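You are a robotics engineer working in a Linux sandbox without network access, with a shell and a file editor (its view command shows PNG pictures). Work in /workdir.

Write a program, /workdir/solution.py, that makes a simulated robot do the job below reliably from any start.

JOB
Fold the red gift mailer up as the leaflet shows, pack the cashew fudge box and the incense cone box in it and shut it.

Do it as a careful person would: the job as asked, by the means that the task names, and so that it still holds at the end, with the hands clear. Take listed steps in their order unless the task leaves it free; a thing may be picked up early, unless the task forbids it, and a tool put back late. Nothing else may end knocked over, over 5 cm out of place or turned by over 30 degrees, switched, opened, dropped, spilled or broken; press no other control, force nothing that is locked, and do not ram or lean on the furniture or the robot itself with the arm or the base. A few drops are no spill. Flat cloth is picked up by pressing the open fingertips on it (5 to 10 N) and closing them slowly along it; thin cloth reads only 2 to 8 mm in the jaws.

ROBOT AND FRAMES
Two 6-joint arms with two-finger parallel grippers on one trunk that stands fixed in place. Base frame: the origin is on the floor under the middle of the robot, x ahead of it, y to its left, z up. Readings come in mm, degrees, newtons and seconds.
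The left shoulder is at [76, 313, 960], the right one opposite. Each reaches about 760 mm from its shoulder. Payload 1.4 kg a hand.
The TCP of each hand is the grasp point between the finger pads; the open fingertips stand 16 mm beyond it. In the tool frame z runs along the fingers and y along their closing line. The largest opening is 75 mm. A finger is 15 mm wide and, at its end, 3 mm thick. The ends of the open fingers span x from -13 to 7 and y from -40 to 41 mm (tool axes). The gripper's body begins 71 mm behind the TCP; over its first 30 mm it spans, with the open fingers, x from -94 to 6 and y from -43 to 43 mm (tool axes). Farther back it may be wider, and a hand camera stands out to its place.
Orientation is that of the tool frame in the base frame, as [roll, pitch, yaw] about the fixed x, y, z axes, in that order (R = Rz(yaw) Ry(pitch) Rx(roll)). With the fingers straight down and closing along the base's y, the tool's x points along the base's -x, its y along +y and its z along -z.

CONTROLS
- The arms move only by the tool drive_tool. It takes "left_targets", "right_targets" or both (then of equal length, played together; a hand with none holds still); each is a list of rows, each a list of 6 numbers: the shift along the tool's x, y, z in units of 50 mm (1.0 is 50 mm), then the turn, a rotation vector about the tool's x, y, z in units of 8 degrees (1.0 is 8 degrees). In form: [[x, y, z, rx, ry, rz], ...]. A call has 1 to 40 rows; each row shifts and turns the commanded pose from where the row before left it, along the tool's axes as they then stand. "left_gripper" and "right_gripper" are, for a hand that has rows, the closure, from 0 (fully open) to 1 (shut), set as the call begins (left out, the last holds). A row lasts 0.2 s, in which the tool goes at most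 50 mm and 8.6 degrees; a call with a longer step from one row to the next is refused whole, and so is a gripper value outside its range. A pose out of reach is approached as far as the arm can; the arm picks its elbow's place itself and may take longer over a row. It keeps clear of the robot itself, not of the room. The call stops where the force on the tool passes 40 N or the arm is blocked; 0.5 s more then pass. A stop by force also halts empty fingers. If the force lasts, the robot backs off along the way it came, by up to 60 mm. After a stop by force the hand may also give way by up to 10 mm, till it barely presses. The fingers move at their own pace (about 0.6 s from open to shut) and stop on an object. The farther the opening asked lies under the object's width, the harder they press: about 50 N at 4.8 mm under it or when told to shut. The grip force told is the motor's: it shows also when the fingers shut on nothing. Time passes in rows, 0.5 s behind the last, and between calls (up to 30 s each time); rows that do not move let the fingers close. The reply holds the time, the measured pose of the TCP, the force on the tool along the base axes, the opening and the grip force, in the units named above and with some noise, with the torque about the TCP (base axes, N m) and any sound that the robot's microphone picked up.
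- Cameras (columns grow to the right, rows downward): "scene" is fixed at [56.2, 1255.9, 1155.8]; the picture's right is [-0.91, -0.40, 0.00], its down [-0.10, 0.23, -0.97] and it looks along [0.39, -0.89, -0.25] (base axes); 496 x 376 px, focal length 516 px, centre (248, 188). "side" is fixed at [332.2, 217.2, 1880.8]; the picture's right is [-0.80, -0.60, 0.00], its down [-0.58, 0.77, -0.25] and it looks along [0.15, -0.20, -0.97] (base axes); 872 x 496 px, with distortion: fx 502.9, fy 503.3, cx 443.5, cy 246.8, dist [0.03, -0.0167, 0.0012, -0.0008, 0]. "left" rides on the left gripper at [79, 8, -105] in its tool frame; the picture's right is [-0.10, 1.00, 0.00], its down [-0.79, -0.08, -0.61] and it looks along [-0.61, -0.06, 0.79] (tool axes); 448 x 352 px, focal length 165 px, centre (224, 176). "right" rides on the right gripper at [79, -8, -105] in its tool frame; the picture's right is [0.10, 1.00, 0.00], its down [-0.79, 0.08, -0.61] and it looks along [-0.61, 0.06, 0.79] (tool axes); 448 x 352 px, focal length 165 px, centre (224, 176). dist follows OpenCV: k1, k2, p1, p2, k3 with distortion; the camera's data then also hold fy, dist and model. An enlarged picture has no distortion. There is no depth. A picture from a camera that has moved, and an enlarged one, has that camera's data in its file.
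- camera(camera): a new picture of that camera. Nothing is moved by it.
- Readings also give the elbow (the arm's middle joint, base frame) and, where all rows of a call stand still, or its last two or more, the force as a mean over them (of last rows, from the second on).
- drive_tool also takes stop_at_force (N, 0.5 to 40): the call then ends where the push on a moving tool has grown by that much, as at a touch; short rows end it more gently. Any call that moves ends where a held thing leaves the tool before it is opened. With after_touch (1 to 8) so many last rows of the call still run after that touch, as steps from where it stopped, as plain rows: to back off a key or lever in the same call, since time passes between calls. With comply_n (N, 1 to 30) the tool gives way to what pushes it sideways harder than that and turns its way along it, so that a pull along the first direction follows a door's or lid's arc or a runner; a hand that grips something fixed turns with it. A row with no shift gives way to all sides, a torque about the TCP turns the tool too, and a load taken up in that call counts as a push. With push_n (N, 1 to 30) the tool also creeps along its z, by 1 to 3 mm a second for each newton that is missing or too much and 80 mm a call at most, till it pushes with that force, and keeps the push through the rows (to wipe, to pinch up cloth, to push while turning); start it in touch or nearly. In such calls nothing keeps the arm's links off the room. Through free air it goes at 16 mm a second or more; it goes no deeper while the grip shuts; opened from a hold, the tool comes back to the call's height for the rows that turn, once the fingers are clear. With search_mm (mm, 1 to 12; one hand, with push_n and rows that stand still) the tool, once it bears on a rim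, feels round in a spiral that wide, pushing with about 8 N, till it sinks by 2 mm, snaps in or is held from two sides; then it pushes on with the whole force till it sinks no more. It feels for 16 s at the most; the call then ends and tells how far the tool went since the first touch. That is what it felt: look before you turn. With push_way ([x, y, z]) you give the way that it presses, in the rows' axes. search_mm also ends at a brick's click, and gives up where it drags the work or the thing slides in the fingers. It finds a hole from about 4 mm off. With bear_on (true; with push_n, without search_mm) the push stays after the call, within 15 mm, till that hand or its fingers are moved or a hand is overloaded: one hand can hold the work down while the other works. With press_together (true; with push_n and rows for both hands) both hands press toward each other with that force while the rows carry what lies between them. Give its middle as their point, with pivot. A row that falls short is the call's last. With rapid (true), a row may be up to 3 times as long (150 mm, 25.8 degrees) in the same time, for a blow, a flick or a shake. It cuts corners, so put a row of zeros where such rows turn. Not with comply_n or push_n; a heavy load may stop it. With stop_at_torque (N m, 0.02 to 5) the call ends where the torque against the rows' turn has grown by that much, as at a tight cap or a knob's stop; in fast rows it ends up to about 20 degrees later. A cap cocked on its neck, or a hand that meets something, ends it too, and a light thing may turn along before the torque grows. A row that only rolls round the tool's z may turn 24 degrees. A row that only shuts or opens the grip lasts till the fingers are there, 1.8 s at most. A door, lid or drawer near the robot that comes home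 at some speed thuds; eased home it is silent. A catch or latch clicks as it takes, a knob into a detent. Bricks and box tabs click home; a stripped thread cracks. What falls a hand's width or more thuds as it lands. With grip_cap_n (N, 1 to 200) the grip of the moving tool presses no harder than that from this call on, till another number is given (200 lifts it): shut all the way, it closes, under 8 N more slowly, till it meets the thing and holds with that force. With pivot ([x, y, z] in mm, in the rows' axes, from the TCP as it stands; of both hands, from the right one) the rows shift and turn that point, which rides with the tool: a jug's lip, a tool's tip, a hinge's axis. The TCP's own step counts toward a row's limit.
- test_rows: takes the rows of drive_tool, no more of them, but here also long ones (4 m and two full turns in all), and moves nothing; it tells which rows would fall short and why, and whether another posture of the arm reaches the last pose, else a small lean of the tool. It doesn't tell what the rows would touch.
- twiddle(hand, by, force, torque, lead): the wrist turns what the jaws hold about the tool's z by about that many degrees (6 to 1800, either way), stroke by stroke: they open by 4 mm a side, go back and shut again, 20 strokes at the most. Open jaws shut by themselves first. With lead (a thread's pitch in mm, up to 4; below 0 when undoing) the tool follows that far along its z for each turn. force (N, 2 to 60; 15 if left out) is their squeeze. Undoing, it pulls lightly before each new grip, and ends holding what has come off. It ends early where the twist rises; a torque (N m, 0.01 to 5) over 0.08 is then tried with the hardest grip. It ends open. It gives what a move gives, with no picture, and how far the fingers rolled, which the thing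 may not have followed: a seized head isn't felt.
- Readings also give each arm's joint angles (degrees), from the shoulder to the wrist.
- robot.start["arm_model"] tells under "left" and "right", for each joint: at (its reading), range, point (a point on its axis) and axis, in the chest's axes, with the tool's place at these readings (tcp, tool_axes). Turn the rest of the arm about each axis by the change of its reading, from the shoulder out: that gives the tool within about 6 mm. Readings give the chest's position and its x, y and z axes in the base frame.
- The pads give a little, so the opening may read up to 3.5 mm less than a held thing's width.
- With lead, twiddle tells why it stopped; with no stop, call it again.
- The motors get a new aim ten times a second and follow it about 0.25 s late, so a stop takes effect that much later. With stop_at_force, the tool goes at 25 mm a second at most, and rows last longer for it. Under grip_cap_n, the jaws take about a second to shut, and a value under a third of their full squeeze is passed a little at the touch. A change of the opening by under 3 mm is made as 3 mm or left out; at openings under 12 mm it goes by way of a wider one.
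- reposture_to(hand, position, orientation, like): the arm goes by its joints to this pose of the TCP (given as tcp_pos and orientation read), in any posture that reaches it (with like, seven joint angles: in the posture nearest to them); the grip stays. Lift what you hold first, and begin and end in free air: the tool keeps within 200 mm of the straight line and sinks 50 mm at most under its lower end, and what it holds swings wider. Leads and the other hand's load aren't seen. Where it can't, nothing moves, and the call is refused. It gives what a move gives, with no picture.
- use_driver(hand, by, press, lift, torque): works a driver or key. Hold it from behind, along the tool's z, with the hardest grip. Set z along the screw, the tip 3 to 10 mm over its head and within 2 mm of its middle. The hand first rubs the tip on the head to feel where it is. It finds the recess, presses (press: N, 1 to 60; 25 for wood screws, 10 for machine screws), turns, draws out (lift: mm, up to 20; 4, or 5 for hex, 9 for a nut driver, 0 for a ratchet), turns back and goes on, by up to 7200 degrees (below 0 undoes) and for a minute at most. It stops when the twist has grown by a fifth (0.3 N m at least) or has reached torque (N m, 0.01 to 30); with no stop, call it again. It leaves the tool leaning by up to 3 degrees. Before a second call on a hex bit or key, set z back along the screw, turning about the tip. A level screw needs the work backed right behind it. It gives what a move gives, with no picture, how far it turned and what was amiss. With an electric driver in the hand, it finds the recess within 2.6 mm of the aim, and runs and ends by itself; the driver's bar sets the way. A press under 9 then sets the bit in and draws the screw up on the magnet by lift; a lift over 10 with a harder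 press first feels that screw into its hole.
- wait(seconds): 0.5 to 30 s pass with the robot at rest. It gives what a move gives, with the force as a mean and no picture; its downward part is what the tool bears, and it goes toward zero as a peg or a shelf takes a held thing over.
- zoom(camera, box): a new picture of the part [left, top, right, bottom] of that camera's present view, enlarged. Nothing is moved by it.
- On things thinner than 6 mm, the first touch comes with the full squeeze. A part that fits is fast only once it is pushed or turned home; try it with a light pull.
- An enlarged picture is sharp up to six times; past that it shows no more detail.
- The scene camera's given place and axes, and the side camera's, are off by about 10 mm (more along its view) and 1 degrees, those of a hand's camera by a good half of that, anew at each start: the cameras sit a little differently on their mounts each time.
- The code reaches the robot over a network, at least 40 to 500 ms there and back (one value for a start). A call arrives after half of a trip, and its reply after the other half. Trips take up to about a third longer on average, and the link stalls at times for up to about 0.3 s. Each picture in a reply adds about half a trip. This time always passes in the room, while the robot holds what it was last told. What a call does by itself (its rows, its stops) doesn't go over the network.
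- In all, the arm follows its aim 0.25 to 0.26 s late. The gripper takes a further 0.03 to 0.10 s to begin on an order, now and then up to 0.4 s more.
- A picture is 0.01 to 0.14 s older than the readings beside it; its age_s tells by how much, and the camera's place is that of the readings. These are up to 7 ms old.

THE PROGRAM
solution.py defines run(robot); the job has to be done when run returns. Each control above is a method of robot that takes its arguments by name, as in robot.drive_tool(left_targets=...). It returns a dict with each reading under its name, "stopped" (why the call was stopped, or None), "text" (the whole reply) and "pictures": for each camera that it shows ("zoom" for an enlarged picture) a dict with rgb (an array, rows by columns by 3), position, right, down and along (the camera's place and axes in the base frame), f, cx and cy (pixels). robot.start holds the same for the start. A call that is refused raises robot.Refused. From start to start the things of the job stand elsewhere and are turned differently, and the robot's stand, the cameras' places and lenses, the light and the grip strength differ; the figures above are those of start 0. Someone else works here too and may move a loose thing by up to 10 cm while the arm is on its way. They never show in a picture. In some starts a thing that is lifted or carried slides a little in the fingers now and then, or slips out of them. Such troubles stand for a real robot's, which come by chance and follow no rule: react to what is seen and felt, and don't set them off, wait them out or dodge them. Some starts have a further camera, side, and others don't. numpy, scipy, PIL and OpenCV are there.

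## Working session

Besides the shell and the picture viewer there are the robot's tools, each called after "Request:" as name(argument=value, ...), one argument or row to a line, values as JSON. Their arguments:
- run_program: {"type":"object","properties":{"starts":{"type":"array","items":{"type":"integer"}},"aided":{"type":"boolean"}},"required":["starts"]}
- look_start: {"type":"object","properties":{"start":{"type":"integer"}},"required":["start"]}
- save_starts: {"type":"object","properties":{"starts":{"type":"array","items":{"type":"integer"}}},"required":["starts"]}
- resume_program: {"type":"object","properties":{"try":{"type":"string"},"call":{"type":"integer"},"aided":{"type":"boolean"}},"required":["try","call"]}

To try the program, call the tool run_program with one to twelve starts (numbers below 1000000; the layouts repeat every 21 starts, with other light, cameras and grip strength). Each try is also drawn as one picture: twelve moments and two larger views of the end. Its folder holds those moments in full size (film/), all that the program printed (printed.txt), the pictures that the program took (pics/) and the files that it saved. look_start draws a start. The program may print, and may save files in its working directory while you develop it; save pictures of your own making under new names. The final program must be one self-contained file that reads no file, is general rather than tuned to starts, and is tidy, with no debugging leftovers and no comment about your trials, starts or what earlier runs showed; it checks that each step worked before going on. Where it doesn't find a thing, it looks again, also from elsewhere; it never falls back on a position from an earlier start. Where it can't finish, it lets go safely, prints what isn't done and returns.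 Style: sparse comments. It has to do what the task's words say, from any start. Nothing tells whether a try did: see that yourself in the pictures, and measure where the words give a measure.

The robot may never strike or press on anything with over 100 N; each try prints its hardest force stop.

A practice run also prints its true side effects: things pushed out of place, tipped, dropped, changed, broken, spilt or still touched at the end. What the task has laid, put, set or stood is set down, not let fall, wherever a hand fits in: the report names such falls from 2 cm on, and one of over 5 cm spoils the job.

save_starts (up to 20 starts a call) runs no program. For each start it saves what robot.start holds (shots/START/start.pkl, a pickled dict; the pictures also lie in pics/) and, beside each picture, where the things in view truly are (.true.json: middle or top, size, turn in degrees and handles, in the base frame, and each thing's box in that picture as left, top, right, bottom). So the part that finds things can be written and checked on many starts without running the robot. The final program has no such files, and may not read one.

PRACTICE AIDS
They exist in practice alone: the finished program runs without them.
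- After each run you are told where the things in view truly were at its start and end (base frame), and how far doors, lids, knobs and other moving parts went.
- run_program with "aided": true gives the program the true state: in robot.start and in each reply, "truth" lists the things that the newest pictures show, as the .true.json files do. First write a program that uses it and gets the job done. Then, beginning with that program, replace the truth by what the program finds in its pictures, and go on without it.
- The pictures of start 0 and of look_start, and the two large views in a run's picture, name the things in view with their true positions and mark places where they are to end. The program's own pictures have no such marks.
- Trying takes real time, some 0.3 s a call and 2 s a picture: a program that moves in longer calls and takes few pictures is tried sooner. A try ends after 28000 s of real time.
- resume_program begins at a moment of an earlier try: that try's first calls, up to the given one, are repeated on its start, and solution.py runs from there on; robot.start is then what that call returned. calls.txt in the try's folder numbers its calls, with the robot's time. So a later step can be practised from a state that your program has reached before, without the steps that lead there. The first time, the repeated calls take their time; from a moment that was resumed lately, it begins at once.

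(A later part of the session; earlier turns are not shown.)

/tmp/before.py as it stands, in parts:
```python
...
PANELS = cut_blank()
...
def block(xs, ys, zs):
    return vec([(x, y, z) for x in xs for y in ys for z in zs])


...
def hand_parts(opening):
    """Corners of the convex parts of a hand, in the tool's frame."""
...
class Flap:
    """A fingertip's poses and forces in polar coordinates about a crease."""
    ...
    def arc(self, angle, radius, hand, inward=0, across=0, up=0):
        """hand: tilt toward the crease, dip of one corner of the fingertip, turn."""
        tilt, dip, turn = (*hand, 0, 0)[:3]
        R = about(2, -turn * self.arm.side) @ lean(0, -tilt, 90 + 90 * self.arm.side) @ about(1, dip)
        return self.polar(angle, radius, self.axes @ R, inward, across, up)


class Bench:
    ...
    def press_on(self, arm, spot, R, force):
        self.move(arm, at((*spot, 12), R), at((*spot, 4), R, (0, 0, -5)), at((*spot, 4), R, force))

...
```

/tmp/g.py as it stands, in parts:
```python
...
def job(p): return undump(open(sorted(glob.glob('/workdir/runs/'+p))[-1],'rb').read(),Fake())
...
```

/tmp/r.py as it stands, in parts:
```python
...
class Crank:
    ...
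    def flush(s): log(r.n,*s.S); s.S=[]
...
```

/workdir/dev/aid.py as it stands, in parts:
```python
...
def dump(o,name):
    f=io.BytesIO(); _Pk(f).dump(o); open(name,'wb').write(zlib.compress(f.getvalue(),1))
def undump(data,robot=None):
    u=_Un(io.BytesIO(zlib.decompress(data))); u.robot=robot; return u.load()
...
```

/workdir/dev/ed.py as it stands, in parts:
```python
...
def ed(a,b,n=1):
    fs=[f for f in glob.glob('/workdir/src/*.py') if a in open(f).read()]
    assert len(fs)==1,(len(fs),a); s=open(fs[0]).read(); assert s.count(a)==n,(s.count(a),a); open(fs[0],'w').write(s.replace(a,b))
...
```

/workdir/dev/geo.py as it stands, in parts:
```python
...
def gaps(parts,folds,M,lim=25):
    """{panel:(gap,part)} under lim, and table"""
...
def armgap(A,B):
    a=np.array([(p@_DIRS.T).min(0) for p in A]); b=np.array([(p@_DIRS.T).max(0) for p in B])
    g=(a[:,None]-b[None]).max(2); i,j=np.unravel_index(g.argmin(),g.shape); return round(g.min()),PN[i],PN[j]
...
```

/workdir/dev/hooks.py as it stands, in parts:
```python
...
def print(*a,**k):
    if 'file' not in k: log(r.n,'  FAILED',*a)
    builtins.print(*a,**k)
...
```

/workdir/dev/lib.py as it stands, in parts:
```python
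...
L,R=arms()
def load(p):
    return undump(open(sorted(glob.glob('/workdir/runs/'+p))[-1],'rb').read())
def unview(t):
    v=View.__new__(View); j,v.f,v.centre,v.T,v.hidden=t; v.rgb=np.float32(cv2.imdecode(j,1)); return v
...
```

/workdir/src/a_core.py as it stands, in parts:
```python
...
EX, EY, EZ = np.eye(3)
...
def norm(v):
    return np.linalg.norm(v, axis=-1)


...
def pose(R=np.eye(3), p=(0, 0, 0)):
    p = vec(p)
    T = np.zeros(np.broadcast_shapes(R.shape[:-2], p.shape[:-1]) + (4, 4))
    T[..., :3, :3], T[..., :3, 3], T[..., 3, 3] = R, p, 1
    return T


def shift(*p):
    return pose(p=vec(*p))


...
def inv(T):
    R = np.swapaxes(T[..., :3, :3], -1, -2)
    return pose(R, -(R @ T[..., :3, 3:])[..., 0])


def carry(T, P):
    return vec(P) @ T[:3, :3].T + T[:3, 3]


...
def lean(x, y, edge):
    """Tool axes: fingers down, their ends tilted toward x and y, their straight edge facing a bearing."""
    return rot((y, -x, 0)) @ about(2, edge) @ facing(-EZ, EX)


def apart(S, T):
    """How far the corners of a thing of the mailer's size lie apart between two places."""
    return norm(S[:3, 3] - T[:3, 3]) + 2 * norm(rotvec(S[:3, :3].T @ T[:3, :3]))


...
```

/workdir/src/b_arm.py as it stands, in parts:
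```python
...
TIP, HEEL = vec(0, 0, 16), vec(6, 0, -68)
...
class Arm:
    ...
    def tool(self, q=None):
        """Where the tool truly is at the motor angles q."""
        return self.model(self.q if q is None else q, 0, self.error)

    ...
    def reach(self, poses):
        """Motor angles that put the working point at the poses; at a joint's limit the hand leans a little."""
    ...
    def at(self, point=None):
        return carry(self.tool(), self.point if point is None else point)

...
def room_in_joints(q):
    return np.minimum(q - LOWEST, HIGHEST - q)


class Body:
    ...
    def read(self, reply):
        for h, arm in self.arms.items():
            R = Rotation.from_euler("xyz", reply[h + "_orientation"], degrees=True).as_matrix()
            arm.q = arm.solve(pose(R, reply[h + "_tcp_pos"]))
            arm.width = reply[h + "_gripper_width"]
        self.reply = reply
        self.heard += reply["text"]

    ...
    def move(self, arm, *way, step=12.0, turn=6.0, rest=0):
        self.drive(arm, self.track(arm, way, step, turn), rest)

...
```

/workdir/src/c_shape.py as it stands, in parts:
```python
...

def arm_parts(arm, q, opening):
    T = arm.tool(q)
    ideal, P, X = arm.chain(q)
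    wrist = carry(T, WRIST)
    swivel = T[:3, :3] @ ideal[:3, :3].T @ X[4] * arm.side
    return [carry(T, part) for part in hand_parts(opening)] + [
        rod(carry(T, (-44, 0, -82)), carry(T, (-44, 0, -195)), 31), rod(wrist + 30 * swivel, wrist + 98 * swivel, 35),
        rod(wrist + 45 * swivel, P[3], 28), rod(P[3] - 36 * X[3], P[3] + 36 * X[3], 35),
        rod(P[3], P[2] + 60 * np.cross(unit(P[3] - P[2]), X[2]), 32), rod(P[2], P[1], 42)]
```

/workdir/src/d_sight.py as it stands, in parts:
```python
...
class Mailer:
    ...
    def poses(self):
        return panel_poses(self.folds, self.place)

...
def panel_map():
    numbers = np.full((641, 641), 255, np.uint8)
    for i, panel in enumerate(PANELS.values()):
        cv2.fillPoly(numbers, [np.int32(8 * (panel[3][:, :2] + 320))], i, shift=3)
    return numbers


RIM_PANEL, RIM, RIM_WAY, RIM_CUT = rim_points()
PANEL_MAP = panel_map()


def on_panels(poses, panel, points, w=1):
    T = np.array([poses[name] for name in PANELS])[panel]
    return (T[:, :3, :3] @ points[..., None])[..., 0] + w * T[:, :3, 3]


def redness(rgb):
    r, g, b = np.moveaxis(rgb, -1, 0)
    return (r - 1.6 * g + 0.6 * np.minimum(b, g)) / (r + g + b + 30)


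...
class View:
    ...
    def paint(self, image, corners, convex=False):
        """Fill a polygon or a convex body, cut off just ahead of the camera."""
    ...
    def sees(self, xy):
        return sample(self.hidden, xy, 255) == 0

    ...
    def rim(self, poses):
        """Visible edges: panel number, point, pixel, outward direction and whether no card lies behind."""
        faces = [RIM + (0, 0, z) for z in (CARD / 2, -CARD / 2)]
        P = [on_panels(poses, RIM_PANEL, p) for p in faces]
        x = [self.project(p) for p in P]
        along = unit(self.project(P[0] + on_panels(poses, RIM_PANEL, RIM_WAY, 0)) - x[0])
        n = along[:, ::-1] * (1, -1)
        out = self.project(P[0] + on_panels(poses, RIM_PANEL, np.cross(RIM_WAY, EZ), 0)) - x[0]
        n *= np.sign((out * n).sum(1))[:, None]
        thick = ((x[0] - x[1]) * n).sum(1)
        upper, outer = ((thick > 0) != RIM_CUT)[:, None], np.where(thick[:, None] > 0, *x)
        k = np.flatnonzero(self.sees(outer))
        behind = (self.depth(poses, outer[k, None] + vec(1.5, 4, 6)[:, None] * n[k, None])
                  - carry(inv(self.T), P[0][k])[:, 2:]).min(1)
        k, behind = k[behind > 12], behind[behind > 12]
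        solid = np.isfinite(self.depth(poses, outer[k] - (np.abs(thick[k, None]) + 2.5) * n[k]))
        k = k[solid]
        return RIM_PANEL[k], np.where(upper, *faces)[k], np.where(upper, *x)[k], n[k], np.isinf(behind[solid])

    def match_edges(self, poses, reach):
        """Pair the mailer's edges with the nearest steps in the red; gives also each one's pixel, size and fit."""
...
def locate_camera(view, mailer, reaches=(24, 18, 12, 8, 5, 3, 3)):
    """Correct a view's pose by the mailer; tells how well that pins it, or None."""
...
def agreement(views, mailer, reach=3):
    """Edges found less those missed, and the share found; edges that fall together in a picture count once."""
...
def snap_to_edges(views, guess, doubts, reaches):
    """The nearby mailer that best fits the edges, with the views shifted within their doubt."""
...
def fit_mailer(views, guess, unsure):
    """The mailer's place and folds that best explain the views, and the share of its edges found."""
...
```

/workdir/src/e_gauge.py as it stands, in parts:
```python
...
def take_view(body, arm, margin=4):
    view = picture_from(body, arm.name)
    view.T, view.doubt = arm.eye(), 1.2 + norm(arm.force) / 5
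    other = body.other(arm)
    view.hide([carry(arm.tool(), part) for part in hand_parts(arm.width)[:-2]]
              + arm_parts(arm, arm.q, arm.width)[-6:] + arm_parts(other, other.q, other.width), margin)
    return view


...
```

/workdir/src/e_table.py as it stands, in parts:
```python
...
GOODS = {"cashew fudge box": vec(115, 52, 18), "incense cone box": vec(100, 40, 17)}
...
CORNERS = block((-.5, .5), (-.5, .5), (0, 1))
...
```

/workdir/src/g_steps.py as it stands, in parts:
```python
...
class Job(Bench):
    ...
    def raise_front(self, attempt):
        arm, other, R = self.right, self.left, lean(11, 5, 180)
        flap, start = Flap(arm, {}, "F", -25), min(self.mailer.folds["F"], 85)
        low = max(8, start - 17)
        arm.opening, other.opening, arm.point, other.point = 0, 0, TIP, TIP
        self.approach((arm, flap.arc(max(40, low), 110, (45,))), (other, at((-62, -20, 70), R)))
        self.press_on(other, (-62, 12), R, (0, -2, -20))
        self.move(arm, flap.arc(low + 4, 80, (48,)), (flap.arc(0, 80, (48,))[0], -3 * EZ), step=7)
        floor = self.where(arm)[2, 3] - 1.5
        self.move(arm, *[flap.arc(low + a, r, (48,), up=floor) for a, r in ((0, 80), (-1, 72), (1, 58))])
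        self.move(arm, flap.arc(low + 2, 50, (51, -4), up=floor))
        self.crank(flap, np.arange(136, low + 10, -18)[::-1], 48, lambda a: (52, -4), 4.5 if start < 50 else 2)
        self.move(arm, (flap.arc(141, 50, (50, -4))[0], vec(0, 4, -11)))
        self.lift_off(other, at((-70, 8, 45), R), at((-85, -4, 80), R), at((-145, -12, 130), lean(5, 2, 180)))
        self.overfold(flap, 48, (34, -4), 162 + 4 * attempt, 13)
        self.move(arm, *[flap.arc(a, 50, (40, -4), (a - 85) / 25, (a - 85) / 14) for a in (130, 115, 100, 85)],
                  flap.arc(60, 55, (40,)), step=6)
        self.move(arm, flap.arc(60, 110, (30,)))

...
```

```bash
cd /workdir && cat > /tmp/h.py <<'EOF'
exec(open('/workdir/dev/lib.py').read())
import sys
files=[]
for d in sorted(glob.glob('/workdir/runs/09[68]_*')):
    for f in sorted(glob.glob(d+'/fit_*.bin')):
        n=int(f[-8:-4])
        if n<330 or n>620: continue
        D=undump(open(f,'rb').read())
        if D['step'] in (14,15) and 30<D['width'][1]<62: files.append((f,D))
print(len(files), GOODS)
for f,D in files:
    vs=[unview(v) for v in D['views']]
    for i,v in enumerate(vs): v.doubt=1.2 if i<2 else 4.0
    m,q=fit_mailer(vs,D['guess'],[])
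    sh,m2=snap_to_edges(vs,m,{'lid':1},(9,5,3))
    def per(sh,m2):
        out=[]
        for v in sh:
            a,s=agreement([v],m2); 
            x=v.match_edges(m2.poses(),3)[-1]
            out.append('%d/%d'%(x[:,3].sum(),len(x)))
        return out
    a=per(sh,m2)
    # hide the load in the right hand's view
    name=list(GOODS)[D['step']-14]; size=GOODS[name]
    v=vs[1]; tool=v.T@inv(R.mount)
    hold=pose(lean(-28,0,0),(-4,0,size[2]-10.5))
    h=np.zeros_like(v.hidden); v.paint(h,carry(tool@shift(TIP)@inv(hold),CORNERS*size),True)
    v.hidden=v.hidden|cv2.dilate(h,np.ones((9,9),np.uint8))
    for w in vs[:1]+vs[2:]:
        h=np.zeros_like(w.hidden); w.paint(h,carry(tool@shift(TIP)@inv(hold),CORNERS*size),True); w.hidden=w.hidden|cv2.dilate(h,np.ones((9,9),np.uint8))
    mm,q2=fit_mailer(vs,D['guess'],[])
    sh,m2=snap_to_edges(vs,mm,{'lid':1},(9,5,3))
    print(f[14:],'%.2f'%q,a,'-> %.2f'%q2,per(sh,m2),'%.1f'%apart(m.place,mm.place))
EOF
timeout 560 python3 /tmp/h.py
```

```text
35 {'cashew fudge box': array([115.,  52.,  18.]), 'incense cone box': array([100.,  40.,  17.])}
096_start630/fit_0433.bin 0.73 ['323/363', '64/215', '275/291', '230/359'] -> 0.78 ['311/349', '62/116', '260/264', '228/356'] 0.0
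096_start630/fit_0449.bin 0.80 ['338/366', '158/219', '314/319', '221/358'] -> 0.81 ['323/351', '107/133', '298/303', '223/354'] 0.1
096_start630/fit_0479.bin 0.83 ['254/267', '94/175', '233/263', '240/295'] -> 0.87 ['254/267', '91/121', '229/244', '241/295'] 0.0
096_start631/fit_0437.bin 0.81 ['339/380', '97/211', '353/399'] -> 0.91 ['323/361', '97/115', '336/355'] 0.0
096_start631/fit_0454.bin 0.94 ['308/343', '194/226', '387/395'] -> 0.95 ['292/326', '137/142', '356/364'] 0.4
096_start631/fit_0475.bin 0.88 ['258/275', '74/145', '316/324'] -> 0.94 ['248/265', '74/85', '305/313'] 0.1
096_start632/fit_0424.bin 0.77 ['338/374', '115/254', '349/402', '235/322'] -> 0.84 ['328/362', '114/138', '345/370', '219/298'] 0.1
096_start632/fit_0442.bin 0.88 ['336/366', '193/212', '372/399', '237/294'] -> 0.88 ['323/352', '131/145', '347/368', '237/294'] 0.1
096_start632/fit_0469.bin 0.82 ['244/254', '99/164', '295/313', '168/291'] -> 0.85 ['243/253', '98/116', '288/307', '167/291'] 0.0
096_start634/fit_0392.bin 0.80 ['292/331', '110/261', '359/403'] -> 0.90 ['292/331', '110/147', '354/373'] 0.0
096_start634/fit_0409.bin 0.94 ['311/348', '177/212', '388/402'] -> 0.95 ['299/337', '124/134', '359/372'] 0.1
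096_start634/fit_0431.bin 0.87 ['191/202', '107/176', '315/331'] -> 0.93 ['191/202', '106/125', '315/329'] 0.0
096_start635/fit_0420.bin 0.70 ['345/389', '125/240', '290/495', '242/346'] -> 0.77 ['341/385', '118/144', '288/453', '232/313'] 0.1
096_start635/fit_0438.bin 0.80 ['346/368', '202/214', '334/492', '235/318'] -> 0.80 ['336/358', '146/151', '321/470', '234/316'] 0.3
096_start635/fit_0465.bin 0.83 ['254/281', '121/184', '316/343', '253/336'] -> 0.87 ['255/281', '120/134', '311/333', '245/327'] 0.0
096_start637/fit_0441.bin 0.77 ['337/388', '81/194', '318/383', '270/364'] -> 0.84 ['329/375', '81/111', '314/345', '260/346'] 0.0
096_start637/fit_0459.bin 0.85 ['309/344', '178/203', '346/381', '250/325'] -> 0.85 ['294/328', '133/148', '320/347', '241/317'] 0.2
096_start637/fit_0486.bin 0.80 ['244/257', '66/137', '310/328', '311/434'] -> 0.83 ['241/254', '64/80', '301/319', '311/435'] 0.2
096_start639/fit_0407.bin 0.81 ['325/368', '112/236', '343/403'] -> 0.90 ['312/355', '109/124', '335/376'] 0.2
096_start639/fit_0424.bin 0.92 ['335/368', '201/224', '325/365'] -> 0.91 ['291/323', '142/152', '318/359'] 0.2
096_start639/fit_0446.bin 0.82 ['235/254', '118/189', '301/345'] -> 0.90 ['227/245', '115/130', '297/327'] 0.0
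096_start640/fit_0442.bin 0.72 ['332/376', '91/268', '329/442'] -> 0.81 ['321/362', '88/146', '323/401'] 0.1
096_start640/fit_0459.bin 0.86 ['340/369', '203/238', '351/434'] -> 0.86 ['326/354', '135/158', '335/412'] 0.2
096_start640/fit_0483.bin 0.86 ['241/261', '126/196', '333/358'] -> 0.92 ['230/249', '121/137', '319/336'] 0.0
096_start644/fit_0366.bin 0.78 ['350/388', '136/239', '361/465'] -> 0.83 ['345/383', '126/150', '345/448'] 0.1
096_start644/fit_0382.bin 0.82 ['340/372', '190/223', '331/439'] -> 0.81 ['325/357', '136/161', '280/380'] 0.4
096_start644/fit_0404.bin 0.82 ['254/276', '136/207', '347/394'] -> 0.87 ['254/276', '132/149', '333/372'] 0.1
096_start645/fit_0402.bin 0.78 ['349/385', '120/249', '384/461'] -> 0.88 ['340/373', '118/140', '361/411'] 0.1
096_start645/fit_0419.bin 0.89 ['348/370', '195/210', '371/429'] -> 0.89 ['338/359', '126/132', '326/379'] 0.2
096_start645/fit_0445.bin 0.82 ['249/266', '88/160', '350/401'] -> 0.86 ['249/266', '85/102', '334/386'] 0.0
096_start650/fit_0380.bin 0.88 ['332/368', '147/229', '275/303'] -> 0.94 ['333/368', '145/152', '270/287'] 0.0
096_start650/fit_0397.bin 0.96 ['338/368', '209/217', '324/329'] -> 0.96 ['327/357', '151/155', '310/315'] 0.3
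096_start650/fit_0418.bin 0.87 ['211/220', '131/194', '264/289'] -> 0.94 ['211/220', '131/145', '262/275'] 0.0
098_start751/fit_0423.bin 0.63 ['309/347', '98/223', '290/492', '247/473'] -> 0.68 ['298/334', '97/115', '285/446', '245/451'] 0.1
098_start754/fit_0438.bin 0.58 ['283/330', '113/232', '209/454', '263/480'] -> 0.62 ['283/329', '119/148', '212/410', '250/456'] 0.1
```

```bash
cd /workdir && cat > /tmp/h2.py <<'EOF'
exec(open('/workdir/dev/lib.py').read())
rows=[]
for f in ('098_start751/fit_0423.bin','098_start754/fit_0438.bin'):
    D=load(f); vs=[unview(v) for v in D['views']]
    for i,v in enumerate(vs): v.doubt=1.2 if i<2 else 4.0
    m,q=fit_mailer(vs,D['guess'],[])
    sh,m2=snap_to_edges(vs,m,{'lid':1},(9,5,3))
    row=[]
    for v in sh[2:]:
        x=v.match_edges(m2.poses(),3)[-1]
        im=np.ascontiguousarray(np.uint8(v.rgb[...,::-1]))
        for a,b,s,ft in x: cv2.circle(im,(int(a+.5),int(b+.5)),1,(0,255,0) if ft>.5 else (0,255,255) if ft>0 else (255,0,0),-1)
        row.append(cv2.resize(im,(int(im.shape[1]*450/im.shape[0]),450)))
        w=copy.copy(v); T0=w.T.copy(); H=locate_camera(w,m2); print(f,v.f,H is not None,agreement([v],m2),agreement([w],m2))
    rows.append(np.hstack(row))
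W=max(r.shape[1] for r in rows)
cv2.imwrite('/tmp/o.png',np.vstack([np.pad(r,((0,0),(0,W-r.shape[1]),(0,0))) for r in rows]))
EOF
python3 /tmp/h2.py
```

```text
098_start751/fit_0423.bin 801.3 False (np.float64(30.257813764922048), np.float64(0.5817671943605761)) (np.float64(30.257813764922048), np.float64(0.5817671943605761))
098_start751/fit_0423.bin 1617.5 False (np.float64(20.89192267090496), np.float64(0.5258915787890529)) (np.float64(20.89192267090496), np.float64(0.5258915787890529))
098_start754/fit_0438.bin 767.3 False (np.float64(-1.7693130156917931), np.float64(0.44224191939419344)) (np.float64(-1.7693130156917931), np.float64(0.44224191939419344))
098_start754/fit_0438.bin 1790.6 False (np.float64(27.674145303823536), np.float64(0.5536589167645843)) (np.float64(27.674145303823536), np.float64(0.5536589167645843))
```

View /tmp/o.png

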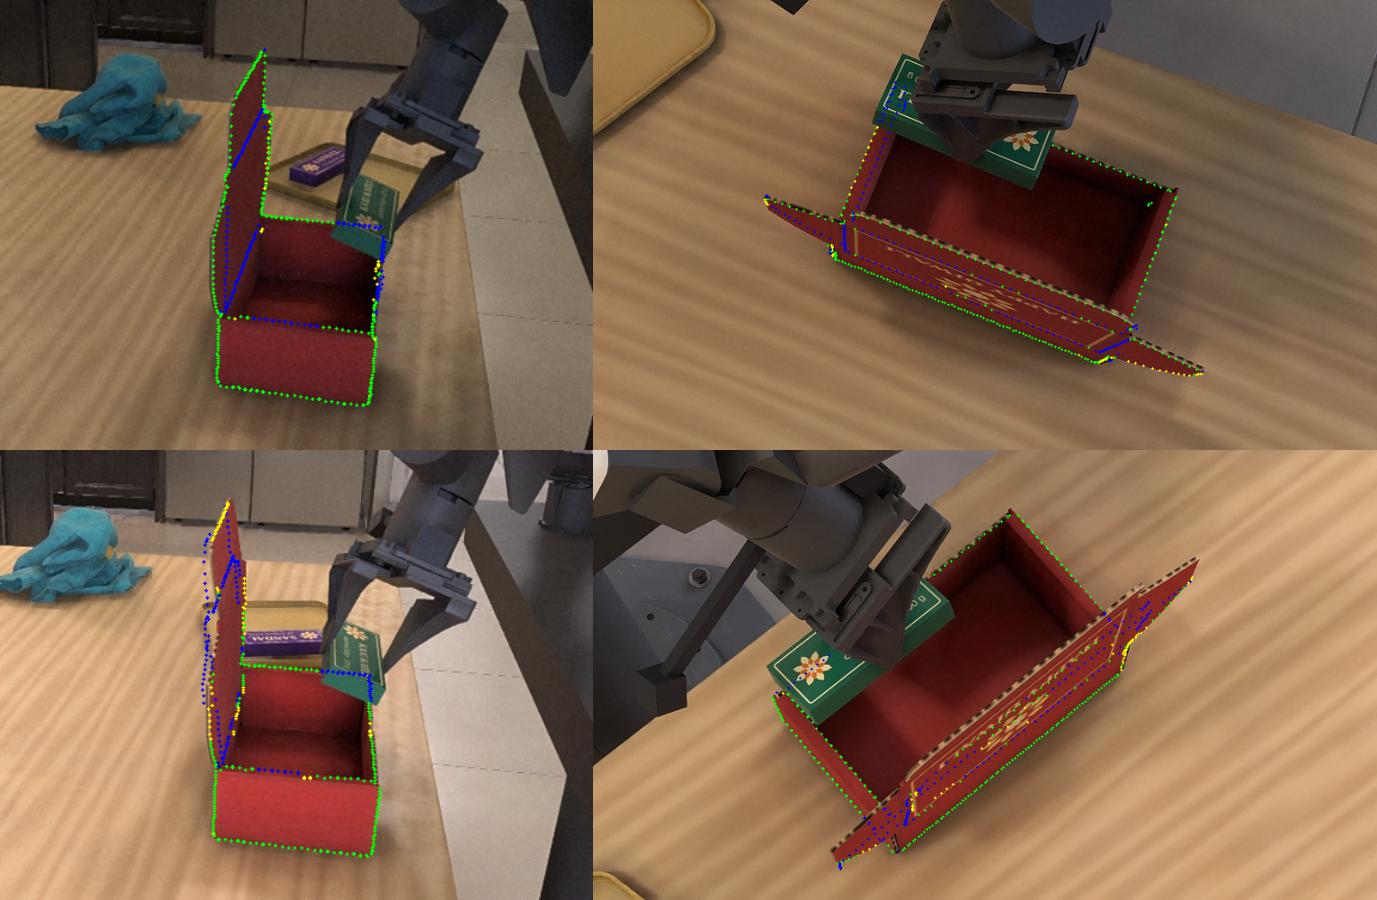

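```bash
cd /workdir && cat dev/t_fit.py; nproc; ls runs/096_*/fit_*.bin runs/098_*/fit_*.bin | wc -l; cat dev/ed.py
```

```text
# t_fit.py GLOB [mode] : fit_mailer on saved looks. modes: side (no side camera), hands, move, fail
import sys,os
os.environ['OMP_NUM_THREADS']=os.environ['OPENBLAS_NUM_THREADS']='1'
exec(open('/workdir/dev/lib.py').read()); cv2.setNumThreads(1); mode=' '.join(sys.argv[2:])
def case(f):
    d=load(f); V=[unview(t) for t in d['views']]
    for v,F in zip(V,d['force']+[14,14]): v.doubt=1.2+F/5
    return d,V
def one(f):
    d,V=case(f); g=d['guess']; t=d['true']; un=list(d['args'][0]); rng=np.random.default_rng(int(f[-8:-4]))
    if t is None: return None,0,0,1,0
    if 'side' in mode: V=V[:3]
    if 'hands' in mode: V=V[:2]
    if 'move' in mode: g.place=g.place@flat_pose(*unit(rng.normal(size=2))*rng.uniform(20,100),rng.uniform(-25,25))
    if 'fail' in mode:
        if not un: return None,0,0,1,0
        for k in un: g.folds[k]+=45*(-1 if g.folds[k]>60 else 1)
    t0=time.process_time(); m,q=fit_mailer(V,g,un); dt=time.process_time()-t0; D=inv(t.place)@m.place
    bad=[f'{k}={m.folds[k]:.0f}/{t.folds[k]:.0f}' for k in CREASES if k in d['seen'] and abs(m.folds[k]-t.folds[k])>(3 if k in'FB' else 6)]
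    return (f"{f[:3]}{f[9:-13]}/{f[-7:-4]} s{d['step']} q{q:.2f} {D[:2,3].round()} {yaw_of(D):.1f} "+' '.join(bad) if bad or apart(t.place,m.place)>7 or q<.6 else None),dt,apart(t.place,m.place),q,1
if __name__=='__main__':
    from multiprocessing import Pool
    fs=[f[14:] for f in sorted(glob.glob('/workdir/runs/'+sys.argv[1]+'/fit_*.bin'))]; O=[o for o in Pool(2).map(one,fs,1) if o[-1]]
    for o in O:
        if o[0]: print(o[0])
    A=vec([o[1:] for o in O]); print(len(O),'time %.2f'%A[:,0].mean(),'off',np.quantile(A[:,1],(.5,.9)),'q',np.quantile(100*A[:,2],(.02,.1,.5)))
2
628
import glob
def ed(a,b,n=1):
    fs=[f for f in glob.glob('/workdir/src/*.py') if a in open(f).read()]
    assert len(fs)==1,(len(fs),a); s=open(fs[0]).read(); assert s.count(a)==n,(s.count(a),a); open(fs[0],'w').write(s.replace(a,b))
def redef(name,text):
    """replace a def/class (by its first line's start, with indentation) by text"""
    import re
    for f in glob.glob('/workdir/src/*.py'):
        s=open(f).read(); m=re.search(r'^( *)(def|class) '+name+r'\b',s,re.M)
        if m:
            e=re.search(r'\n+(?= {0,%d}\S)|\n*\Z'%len(m[1]),s[m.end():]); open(f,'w').write(s[:m.start()]+text.strip('\n')+s[m.end()+e.start():]); return
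    assert 0,name
```

```bash
cd /workdir && (time python3 dev/t_fit.py '09[68]_*') > /tmp/before.txt 2>&1; tail -50 /tmp/before.txt
```

```text
098751/347 s11 q0.61 [-1.  0.] -0.2 B=83/88 earFR=81/90 earBR=78/90
098751/356 s12 q0.66 [2. 2.] -0.2 B=83/88
098751/363 s12 q0.63 [ 1. -1.] 0.2 B=83/88
098751/372 s12 q0.68 [-4. -6.] 0.3 
098751/404 s13 q0.69 [-2.  0.] 0.3 earFL=79/90 earBL=79/90 topL=112/89 innerL=74/90
098754/084 s1 q0.90 [-6.  1.] -0.3 
098754/097 s2 q0.94 [-7. -0.] -0.1 
098754/120 s3 q0.96 [-8.  1.] -0.1 
098754/166 s5 q0.89 [-6. -0.] -1.0 
098754/181 s5 q0.80 [-3. -0.] -0.3 tuck=0/-8
098754/187 s5 q0.85 [-7. -1.] -0.5 tuck=0/-8
098754/210 s5 q0.79 [-3. -0.] -0.1 tuck=0/-8 earFR=-16/-33
098754/216 s6 q0.78 [1. 0.] 0.0 tuck=0/-8 earFR=-16/-33
098754/223 s6 q0.66 [1. 2.] -0.0 tuck=0/-8 earFR=-17/-33
098754/241 s6 q0.71 [-1. -2.] -0.4 B=87/82 lid=-10/-1
098754/258 s7 q0.72 [ 0. -2.] -0.5 B=87/82
098754/267 s8 q0.77 [ 2. -5.] -0.5 B=89/82 lid=-12/-1 tuck=0/-8
098754/288 s8 q0.81 [-2. -4.] -0.3 B=95/86
098754/305 s9 q0.70 [-1.  1.] -0.2 B=96/86
098754/314 s10 q0.68 [-2. -4.] -0.2 B=95/86 lid=-15/-1 tuck=0/-8
098754/321 s10 q0.80 [-1. -6.] -0.9 B=95/86
098754/330 s10 q0.72 [-1.  0.] -0.7 B=95/86
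098754/337 s11 q0.61 [-1. -3.] -0.8 B=94/86 lid=-15/-1
098754/366 s11 q0.71 [-2. -4.] -0.4 B=98/88 earFR=81/90 earBR=83/90 topR=104/91 innerR=82/88
098754/375 s12 q0.78 [ 2. -5.] -0.5 B=97/88 lid=-15/-1 tuck=0/-8
098754/382 s12 q0.84 [ 1. -6.] -0.3 B=97/88 lid=-15/-1
098754/391 s12 q0.69 [-3. -5.] -0.3 B=98/88
098754/419 s13 q0.74 [-3. -3.] -0.2 earFL=79/90 earBL=83/90 topL=104/90
098754/438 s14 q0.58 [-1. -5.] -0.6 lid=-9/-2 tuck=0/-8
64 time 0.44 off [2.9 7. ] q [60.9 66.8 80.8]

real	0m16.914s
user	0m31.168s
sys	0m0.608s
```

```bash
cd /workdir && cat > dev/t_cmp.py <<'EOF'
# t_cmp.py GLOB OUT [OLD] : fits on saved looks, saved for comparison
import sys,os,pickle
os.environ['OMP_NUM_THREADS']=os.environ['OPENBLAS_NUM_THREADS']='1'
exec(open('/workdir/dev/lib.py').read()); cv2.setNumThreads(1)
def one(f):
    d=load(f); V=[unview(t) for t in d['views']]
    for v,F in zip(V,d['force']+[14,14]): v.doubt=1.2+F/5
    un=list(d['args'][0]); m,q=fit_mailer(V,d['guess'],un); t=d['true']
    return f,d['step'],un,m.place,m.folds,q,t and (t.place,{k:v for k,v in t.folds.items() if k in d['seen']})
if __name__=='__main__':
    from multiprocessing import Pool
    fs=[f[14:] for f in sorted(glob.glob('/workdir/runs/'+sys.argv[1]+'/fit_*.bin'))]; O=Pool(2).map(one,fs,1)
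    pickle.dump(O,open(sys.argv[2],'wb'))
    sets=[O]+([pickle.load(open(sys.argv[3],'rb'))] if len(sys.argv)>3 else [])
    for S in sets:
        e=[abs(o[4][k]-o[6][1][k]) for o in S if o[6] for k in o[2][:1] if k in o[6][1]]
        print(len(S),'q',np.quantile([100*o[5] for o in S],(0,.01,.05,.5)),'off',np.quantile([apart(o[3],o[6][0]) for o in S if o[6]],(.5,.9,1)),'fold',np.quantile(e,(.5,.9,.98,1)))
    if len(sets)>1:
        for a,b in zip(*sets):
            d=[f'{k} {b[4][k]:.0f}->{a[4][k]:.0f}'+(f'/{a[6][1][k]:.0f}' if a[6] and k in a[6][1] else '') for k in a[2][:1]+['B'] if abs(a[4][k]-b[4][k])>4]
            if d or apart(a[3],b[3])>2.5: print(a[0],a[1],'%.1f'%apart(a[3],b[3]),'%.2f->%.2f'%(b[5],a[5]),d)
EOF
ls -d runs/09[45]_* | wc -l; time python3 dev/t_cmp.py '09[568]_*' /tmp/old.pk
```

```text
13
1183 q [57.9 66.4 72.6 86.1] off [2.9 5.1 8.6] fold [0.5 2.  3.3 4. ]
real	3m2.333s
user	5m59.814s
sys	0m1.021s
```

```bash
cd /workdir && python3 - <<'EOF'
exec(open('/workdir/dev/ed.py').read())
ed('''PANEL_MAP = panel_map()
''','''PANEL_MAP = panel_map()
RIM_OUT = np.cross(RIM_WAY, EZ)
RIM_NEXT = PANEL_MAP[tuple(np.int32(RIM + 2.5 * RIM_OUT + 320.5).T[1::-1])]
''')
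ed('''def redness(rgb):''','''def flush(poses):
    """Which edges run on into the next panel without a bend."""
    own, beyond = (on_panels(poses, panel, RIM + 10 * RIM_OUT) for panel in (RIM_PANEL, RIM_NEXT % len(PANELS)))
    return (RIM_NEXT < len(PANELS)) & (norm(own - beyond) < 2.5)


def redness(rgb):''')
ed('''on_panels(poses, RIM_PANEL, np.cross(RIM_WAY, EZ), 0)''','''on_panels(poses, RIM_PANEL, RIM_OUT, 0)''')
ed('''k = np.flatnonzero(self.sees(outer))''','''k = np.flatnonzero(self.sees(outer) & ~flush(poses))''')
EOF
python3 - <<'EOF'
exec(open('/workdir/dev/lib.py').read())
names=list(PANELS)
from collections import Counter
print(Counter((names[a],names[b]) for a,b in zip(RIM_PANEL,RIM_NEXT) if b<255))
EOF
time python3 dev/t_cmp.py '09[568]_*' /tmp/new.pk /tmp/old.pk
```

```text
Counter({('base', 'B'): 40, ('base', 'F'): 40, ('F', 'base'): 40, ('B', 'base'): 40, ('B', 'lid'): 38, ('lid', 'B'): 37, ('lid', 'tuck'): 35, ('tuck', 'lid'): 35, ('base', 'outerR'): 24, ('base', 'outerL'): 24, ('outerL', 'base'): 24, ('outerR', 'base'): 24, ('outerL', 'topL'): 23, ('topL', 'innerL'): 23, ('topL', 'outerL'): 23, ('innerL', 'topL'): 23, ('outerR', 'topR'): 23, ('topR', 'innerR'): 23, ('topR', 'outerR'): 23, ('innerR', 'topR'): 23, ('lid', 'wingR'): 21, ('lid', 'wingL'): 21, ('wingL', 'lid'): 21, ('wingR', 'lid'): 21, ('F', 'earFR'): 11, ('F', 'earFL'): 11, ('B', 'earBR'): 11, ('B', 'earBL'): 11, ('earFL', 'F'): 11, ('earBL', 'B'): 11, ('earFR', 'F'): 11, ('earBR', 'B'): 11, ('outerL', 'earBL'): 10, ('outerL', 'earFL'): 10, ('outerR', 'earFR'): 10, ('outerR', 'earBR'): 10, ('earFL', 'outerL'): 4, ('earBL', 'outerL'): 4, ('earFR', 'outerR'): 4, ('earBR', 'outerR'): 4, ('wingL', 'B'): 1, ('wingR', 'B'): 1})
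1183 q [56.  74.3 80.9 89.7] off [2.9 5.1 8.6] fold [0.5 2.3 3.2 7.1]
1183 q [57.9 66.4 72.6 86.1] off [2.9 5.1 8.6] fold [0.5 2.  3.3 4. ]
095_start508/fit_0385.bin 13 0.7 0.81->0.86 ['outerL 89->82/90']
095_start511/fit_0355.bin 12 1.2 0.70->0.86 ['B 84->89/88']
095_start511/fit_0364.bin 12 3.0 0.64->0.86 ['B 84->89/88']
095_start511/fit_0396.bin 13 0.8 0.74->0.85 ['B 84->90']
095_start518/fit_0506.bin 17 2.9 0.75->0.86 []
095_start523/fit_0266.bin 8 0.1 0.76->0.86 ['B 79->84/83']
096_start640/fit_0391.bin 12 0.9 0.75->0.83 ['outerL 43->38']
098_start751/fit_0347.bin 11 0.8 0.61->0.85 ['B 83->88/88']
098_start751/fit_0356.bin 12 0.1 0.66->0.86 ['B 83->88/88']
098_start751/fit_0363.bin 12 0.8 0.63->0.88 ['B 83->89/88']
098_start751/fit_0372.bin 12 5.4 0.68->0.85 []
real	2m35.507s
user	5m6.126s
sys	0m1.299s
```

```bash
cd /workdir && python3 - <<'EOF'
exec(open('/workdir/dev/ed.py').read())
ed('''def arm_parts(arm, q, opening):''','''def load_parts(arm):
    return [carry(arm.tool(), block(*np.c_[ball[:3] - ball[3], ball[:3] + ball[3]])) for ball in arm.load]


def arm_parts(arm, q, opening):''')
ed('''    return [carry(T, part) for part in hand_parts(opening)] + [
''','''    return [carry(T, part) for part in hand_parts(opening)] + load_parts(arm) + [
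''')
ed('''hand_parts(arm.width)[:-2]]
''','''hand_parts(arm.width)[:-2]] + load_parts(arm)
''')
ed('''        self.press_on(other, (-62, 12), R, (0, -2, -20))''','''        self.move(other, at((-62, -20, 14), R))
        self.press_on(other, (-62, 12), R, (0, -2, -20))''')
EOF
cat /tmp/g.py; cat > /tmp/g3.py <<'EOF'
__name__='x'; exec(open('/tmp/g.py').read())
Js=[job(p+'/ck_5_*') for p in ('098_start754','096_start644','096_start630','095_start511')]
for u,v,z,lx,ly in [(-62,-20,70,11,5),(-62,-20,40,11,5),(-62,-20,14,11,5),(-62,-4,40,11,5),(-62,-4,13,11,5),(-62,12,12,11,5),(-62,12,4,11,5),(-62,12,4,11,7),(-62,8,4,11,7)]:
  out=[]
  for J in Js:
    a,b=J.left,J.right; a.opening=b.opening=0; a.point=b.point=TIP; m=J.mailer
    q=a.reach([m.place@pose(lean(lx,ly,180),(u,v,z))])[0]; P=arm_parts(a,q,0); g=gaps(P,m.folds,m.place,60)
    flap=Flap(b,{},'F',-25); Q=b.reach([m.place@flap.arc(t,110,(45,))[0] for t in (40,68)])
    ag=[armgap(P,arm_parts(b,x,0))[0] for x in Q]
    f=min(gaps(P[:10],m.folds|{'F':t},m.place,60).get(k,(99,)) for t in (20,60,85,95) for k in ('F','earFL'))
    out.append(f"B{m.folds['B']:.0f} lid{g['lid'][0]} tuck{g.get('tuck',(99,))} arm{ag} F{f[0]} r{room_in_joints(q).min():.0f}")
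  print((u,v,z,lx,ly),' | '.join(out))
EOF
python3 /tmp/g3.py
```

```text
exec(open('/workdir/dev/lib.py').read())
class Fake: start=None
def job(p): return undump(open(sorted(glob.glob('/workdir/runs/'+p))[-1],'rb').read(),Fake())
if __name__=='__main__':
  ims=[]
  for d in sorted(glob.glob('/workdir/runs/09[568]_*')):
    J=job(d[14:]+'/ck_5_*'); a=J.left; a.opening=0; a.point=TIP; m=J.mailer
    q=a.reach([m.place@pose(lean(11,5,180),(-62,12,4))])[0]; P=arm_parts(a,q,0)
    g=gaps(P[8:],m.folds,m.place,60); print(d[-3:],m.place[:2,3].round(),round(yaw_of(m.place)),'B',round(m.folds['B']),round(m.folds['lid']),{k:v for k,v in gaps(P,m.folds,m.place,60).items() if k in('tuck','lid','B','wingL')})
  for e in ((1,.1,.35),(-1,0,.1),(0,-1,.2),(0,.1,1)): ims.append(draw([P],m.folds,m.place,eye=e,size=330))
  sheet(ims,4)
(-62, -20, 70, 11, 5) B100 lid17 tuck(16, 'plate') arm[94, 49] F31 r45 | B95 lid29 tuck(29, 'plate') arm[97, 49] F31 r47 | B92 lid37 tuck(39, 'f2') arm[94, 49] F31 r52 | B98 lid23 tuck(22, 'plate') arm[96, 49] F31 r51
(-62, -20, 40, 11, 5) B100 lid20 tuck(20, 'plate') arm[85, 34] F21 r52 | B95 lid31 tuck(27, 'j4') arm[85, 33] F21 r53 | B92 lid38 tuck(43, 'plate') arm[85, 34] F21 r50 | B98 lid26 tuck(26, 'plate') arm[84, 32] F21 r52
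(-62, -20, 14, 11, 5) B100 lid23 tuck(15, 'j4') arm[76, 26] F8 r53 | B95 lid34 tuck(16, 'j4') arm[69, 18] F8 r53 | B92 lid39 tuck(43, 'j4') arm[76, 26] F8 r48 | B98 lid29 tuck(23, 'j4') arm[74, 28] F8 r51
(-62, -4, 40, 11, 5) B100 lid5 tuck(14, 'j5') arm[100, 49] F27 r52 | B95 lid16 tuck(19, 'plate') arm[99, 47] F27 r53 | B92 lid23 tuck(27, 'plate') arm[100, 49] F27 r48 | B98 lid10 tuck(19, 'plate') arm[98, 47] F27 r51
(-62, -4, 13, 11, 5) B100 lid9 tuck(4, 'j4') arm[91, 42] F14 r52 | B95 lid18 tuck(6, 'j4') arm[87, 36] F14 r51 | B92 lid24 tuck(31, 'j4') arm[91, 42] F14 r46 | B98 lid13 tuck(11, 'j4') arm[90, 44] F14 r49
(-62, 12, 12, 11, 5) B100 lid-6 tuck(0, 'j4') arm[106, 58] F18 r50 | B95 lid3 tuck(-4, 'j4') arm[105, 54] F18 r50 | B92 lid9 tuck(18, 'j4') arm[106, 58] F18 r45 | B98 lid-2 tuck(0, 'j4') arm[105, 60] F18 r48
(-62, 12, 4, 11, 5) B100 lid-5 tuck(-7, 'j4') arm[104, 58] F18 r50 | B95 lid3 tuck(-7, 'j4') arm[102, 53] F18 r49 | B92 lid9 tuck(18, 'j4') arm[104, 58] F18 r45 | B98 lid-1 tuck(-2, 'j4') arm[103, 60] F18 r47
(-62, 12, 4, 11, 7) B100 lid-2 tuck(-5, 'j4') arm[101, 55] F15 r51 | B95 lid6 tuck(-2, 'j4') arm[94, 45] F15 r50 | B92 lid11 tuck(23, 'j4') arm[101, 52] F15 r45 | B98 lid3 tuck(2, 'j4') arm[100, 57] F15 r48
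(-62, 8, 4, 11, 7) B100 lid2 tuck(-2, 'j4') arm[97, 51] F11 r51 | B95 lid10 tuck(0, 'j4') arm[89, 40] F11 r51 | B92 lid15 tuck(26, 'j4') arm[97, 47] F11 r46 | B98 lid6 tuck(5, 'j4') arm[96, 53] F11 r48
```

```bash
cd /workdir && cat > /tmp/g2.py <<'EOF'
__name__='x'; exec(open('/tmp/g.py').read())
Js=[job(p+'/ck_5_*') for p in ('098_start754','096_start644','096_start630','095_start511')]
for u,v,lx,ly,t0 in [(-62,12,11,5,180),(-62,12,11,5,170),(-62,12,11,5,190),(-62,12,11,6,195),(-62,12,11,6,165),(-62,12,5,6,180),(-62,12,17,6,180),(-62,12,17,6,170),(-62,12,17,6,190)]:
  out=[]
  for J in Js:
    a,b=J.left,J.right; a.opening=b.opening=0; a.point=b.point=TIP; m=J.mailer
    q=a.reach([m.place@pose(lean(lx,ly,t0),(u,v,4))])[0]; P=arm_parts(a,q,0); g=gaps(P,m.folds,m.place,60)
    flap=Flap(b,{},'F',-25); Q=b.reach([m.place@flap.arc(t,50,(51,-4))[0] for t in (100,118,136,145)])
    ag=min(armgap(P,arm_parts(b,x,0)) for x in Q)
    f=min(gaps(P[:10],m.folds|{'F':t},m.place,60).get(k,(99,)) for t in (90,100,110,120,130,140,150) for k in ('F','earFL'))
    out.append(f"lid{g['lid'][0]} tuck{g.get('tuck',(99,))[0]} arm{ag[0]} F{f[0]}")
  print((u,v,lx,ly,t0),' | '.join(out),ag[1:],f[1],g['lid'][1])
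EOF
python3 /tmp/g2.py; python3 /tmp/g.py | cut -c1-150; sed -n 1,30p dev/geo.py | grep -n "def sheet" ; grep -n "def sheet" -A4 dev/*.py | head
```

```text
(-62, 12, 11, 5, 180) lid-5 tuck-7 arm13 F5 | lid3 tuck-7 arm13 F5 | lid9 tuck18 arm13 F5 | lid-1 tuck-2 arm11 F5 ('plate', 'f2') f1 plate
(-62, 12, 11, 5, 170) lid-3 tuck-4 arm-1 F3 | lid3 tuck-2 arm-1 F3 | lid7 tuck24 arm-1 F3 | lid0 tuck3 arm-1 F3 ('plate', 'plate') f1 plate
(-62, 12, 11, 5, 190) lid-12 tuck-7 arm18 F3 | lid-11 tuck-11 arm19 F3 | lid-5 tuck12 arm18 F3 | lid-12 tuck-7 arm18 F3 ('plate', 'f2') f1 plate
(-62, 12, 11, 6, 195) lid-12 tuck-7 arm19 F2 | lid-12 tuck-11 arm19 F2 | lid-9 tuck12 arm19 F2 | lid-12 tuck-7 arm20 F2 ('plate', 'f2') f1 plate
(-62, 12, 11, 6, 165) lid-2 tuck1 arm-9 F0 | lid4 tuck2 arm-7 F0 | lid8 tuck30 arm-9 F0 | lid1 tuck8 arm-8 F0 ('plate', 'plate') f1 plate
(-62, 12, 5, 6, 180) lid-2 tuck-6 arm9 F5 | lid5 tuck-4 arm8 F5 | lid10 tuck19 arm9 F5 | lid1 tuck1 arm10 F5 ('plate', 'f1') f1 plate
(-62, 12, 17, 6, 180) lid-4 tuck-5 arm10 F3 | lid5 tuck-4 arm9 F3 | lid10 tuck25 arm10 F3 | lid0 tuck3 arm9 F3 ('plate', 'plate') f1 plate
(-62, 12, 17, 6, 170) lid-2 tuck0 arm-4 F3 | lid4 tuck2 arm-5 F3 | lid9 tuck31 arm-4 F3 | lid1 tuck9 arm-5 F3 ('plate', 'plate') f1 plate
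(-62, 12, 17, 6, 190) lid-12 tuck-4 arm19 F2 | lid-9 tuck-9 arm19 F2 | lid-4 tuck18 arm19 F2 | lid-12 tuck-3 arm19 F2 ('plate', 'plate') f1 plate
505 [428. 187.] 1 B 95 0 {'B': (13, 'plate'), 'lid': (4, 'plate'), 'wingL': (5, 'plate'), 'tuck': (0, 'j4')}
508 [447. 190.] -7 B 93 2 {'B': (13, 'plate'), 'lid': (5, 'plate'), 'wingL': (6, 'plate'), 'tuck': (5, 'j4')}
511 [433. 191.] -5 B 98 -1 {'B': (13, 'plate'), 'lid': (-1, 'plate'), 'wingL': (3, 'plate'), 'tuck': (-2, 'j4')}
512 [426. 186.] -7 B 97 -1 {'B': (13, 'plate'), 'lid': (1, 'plate'), 'wingL': (3, 'plate'), 'tuck': (3, 'j4')}
513 [425. 188.] -7 B 94 0 {'B': (13, 'plate'), 'lid': (5, 'plate'), 'wingL': (6, 'plate'), 'tuck': (1, 'j4')}
515 [431. 178.] -6 B 96 -1 {'B': (13, 'plate'), 'lid': (2, 'plate'), 'wingL': (3, 'plate'), 'tuck': (-1, 'j4')}
516 [434. 193.] -9 B 94 1 {'B': (13, 'plate'), 'lid': (4, 'plate'), 'wingL': (5, 'plate'), 'tuck': (-1, 'j4')}
517 [428. 183.] -6 B 94 0 {'B': (13, 'plate'), 'lid': (6, 'plate'), 'wingL': (7, 'plate'), 'tuck': (5, 'j4')}
518 [430. 183.] -1 B 95 0 {'B': (13, 'plate'), 'lid': (4, 'plate'), 'wingL': (4, 'plate'), 'tuck': (-4, 'j4')}
521 [440. 191.] -2 B 95 0 {'B': (13, 'plate'), 'lid': (3, 'plate'), 'wingL': (4, 'plate'), 'tuck': (3, 'j4')}
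522 [439. 182.] -8 B 94 0 {'B': (13, 'plate'), 'lid': (5, 'plate'), 'wingL': (6, 'plate'), 'tuck': (1, 'j4')}
523 [434. 185.] -11 B 97 -1 {'B': (13, 'plate'), 'lid': (1, 'plate'), 'wingL': (3, 'plate'), 'tuck': (-1, 'j4')}
630 [421. 183.] -7 B 92 0 {'B': (13, 'plate'), 'lid': (9, 'plate'), 'wingL': (9, 'plate'), 'tuck': (18, 'j4')}
631 [434. 190.] -2 B 95 1 {'B': (13, 'plate'), 'lid': (4, 'plate'), 'wingL': (5, 'plate'), 'tuck': (-1, 'j4')}
632 [439. 187.] -3 B 95 0 {'B': (13, 'plate'), 'lid': (4, 'plate'), 'wingL': (5, 'plate'), 'tuck': (-2, 'j4')}
634 [436. 192.] -4 B 95 0 {'B': (13, 'plate'), 'lid': (3, 'plate'), 'wingL': (4, 'plate'), 'tuck': (3, 'j4')}
635 [425. 192.] -11 B 97 -3 {'B': (13, 'plate'), 'lid': (2, 'plate'), 'wingL': (3, 'plate'), 'tuck': (6, 'j4')}
637 [438. 185.] -5 B 96 -1 {'B': (13, 'plate'), 'lid': (2, 'plate'), 'wingL': (3, 'plate'), 'tuck': (1, 'j4')}
639 [427. 185.] -6 B 91 1 {'B': (13, 'plate'), 'lid': (9, 'plate'), 'wingL': (9, 'plate'), 'tuck': (9, 'j4')}
640 [438. 182.] -7 B 94 0 {'B': (13, 'plate'), 'lid': (6, 'plate'), 'wingL': (7, 'plate'), 'tuck': (4, 'j4')}
641 [429. 173.] -7 B 96 1 {'B': (13, 'plate'), 'lid': (2, 'plate'), 'wingL': (3, 'plate'), 'tuck': (-3, 'j4')}
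644 [429. 183.] 0 B 95 0 {'B': (13, 'plate'), 'lid': (3, 'plate'), 'wingL': (4, 'plate'), 'tuck': (-7, 'j4')}
645 [441. 188.] -5 B 94 -1 {'B': (13, 'plate'), 'lid': (6, 'plate'), 'wingL': (7, 'plate'), 'tuck': (-2, 'j4')}
650 [431. 194.] -6 B 94 2 {'B': (13, 'plate'), 'lid': (5, 'plate'), 'wingL': (6, 'plate'), 'tuck': (0, 'j4')}
751 [436. 176.] -6 B 94 0 {'B': (13, 'plate'), 'lid': (6, 'plate'), 'wingL': (7, 'plate'), 'tuck': (13, 'j4')}
754 [438. 184.] -7 B 100 -2 {'B': (13, 'plate'), 'lid': (-5, 'plate'), 'wingL': (3, 'plate'), 'tuck': (-7, 'j4')}
dev/geo.py:52:def sheet(ims,cols=4,f='/tmp/m.png'):
dev/geo.py-53-    ims=ims+[0*ims[0]]*(-len(ims)%cols); cv2.imwrite(f,np.vstack([np.hstack(ims[i:i+cols]) for i in range(0,len(ims),cols)]))
dev/geo.py-54-from scipy.spatial import cKDTree
dev/geo.py-55-def leans(toward,tilt,edge):
dev/geo.py-56-    G=np.array(np.meshgrid(toward,tilt,edge,indexing='ij')).reshape(3,-1).T
```

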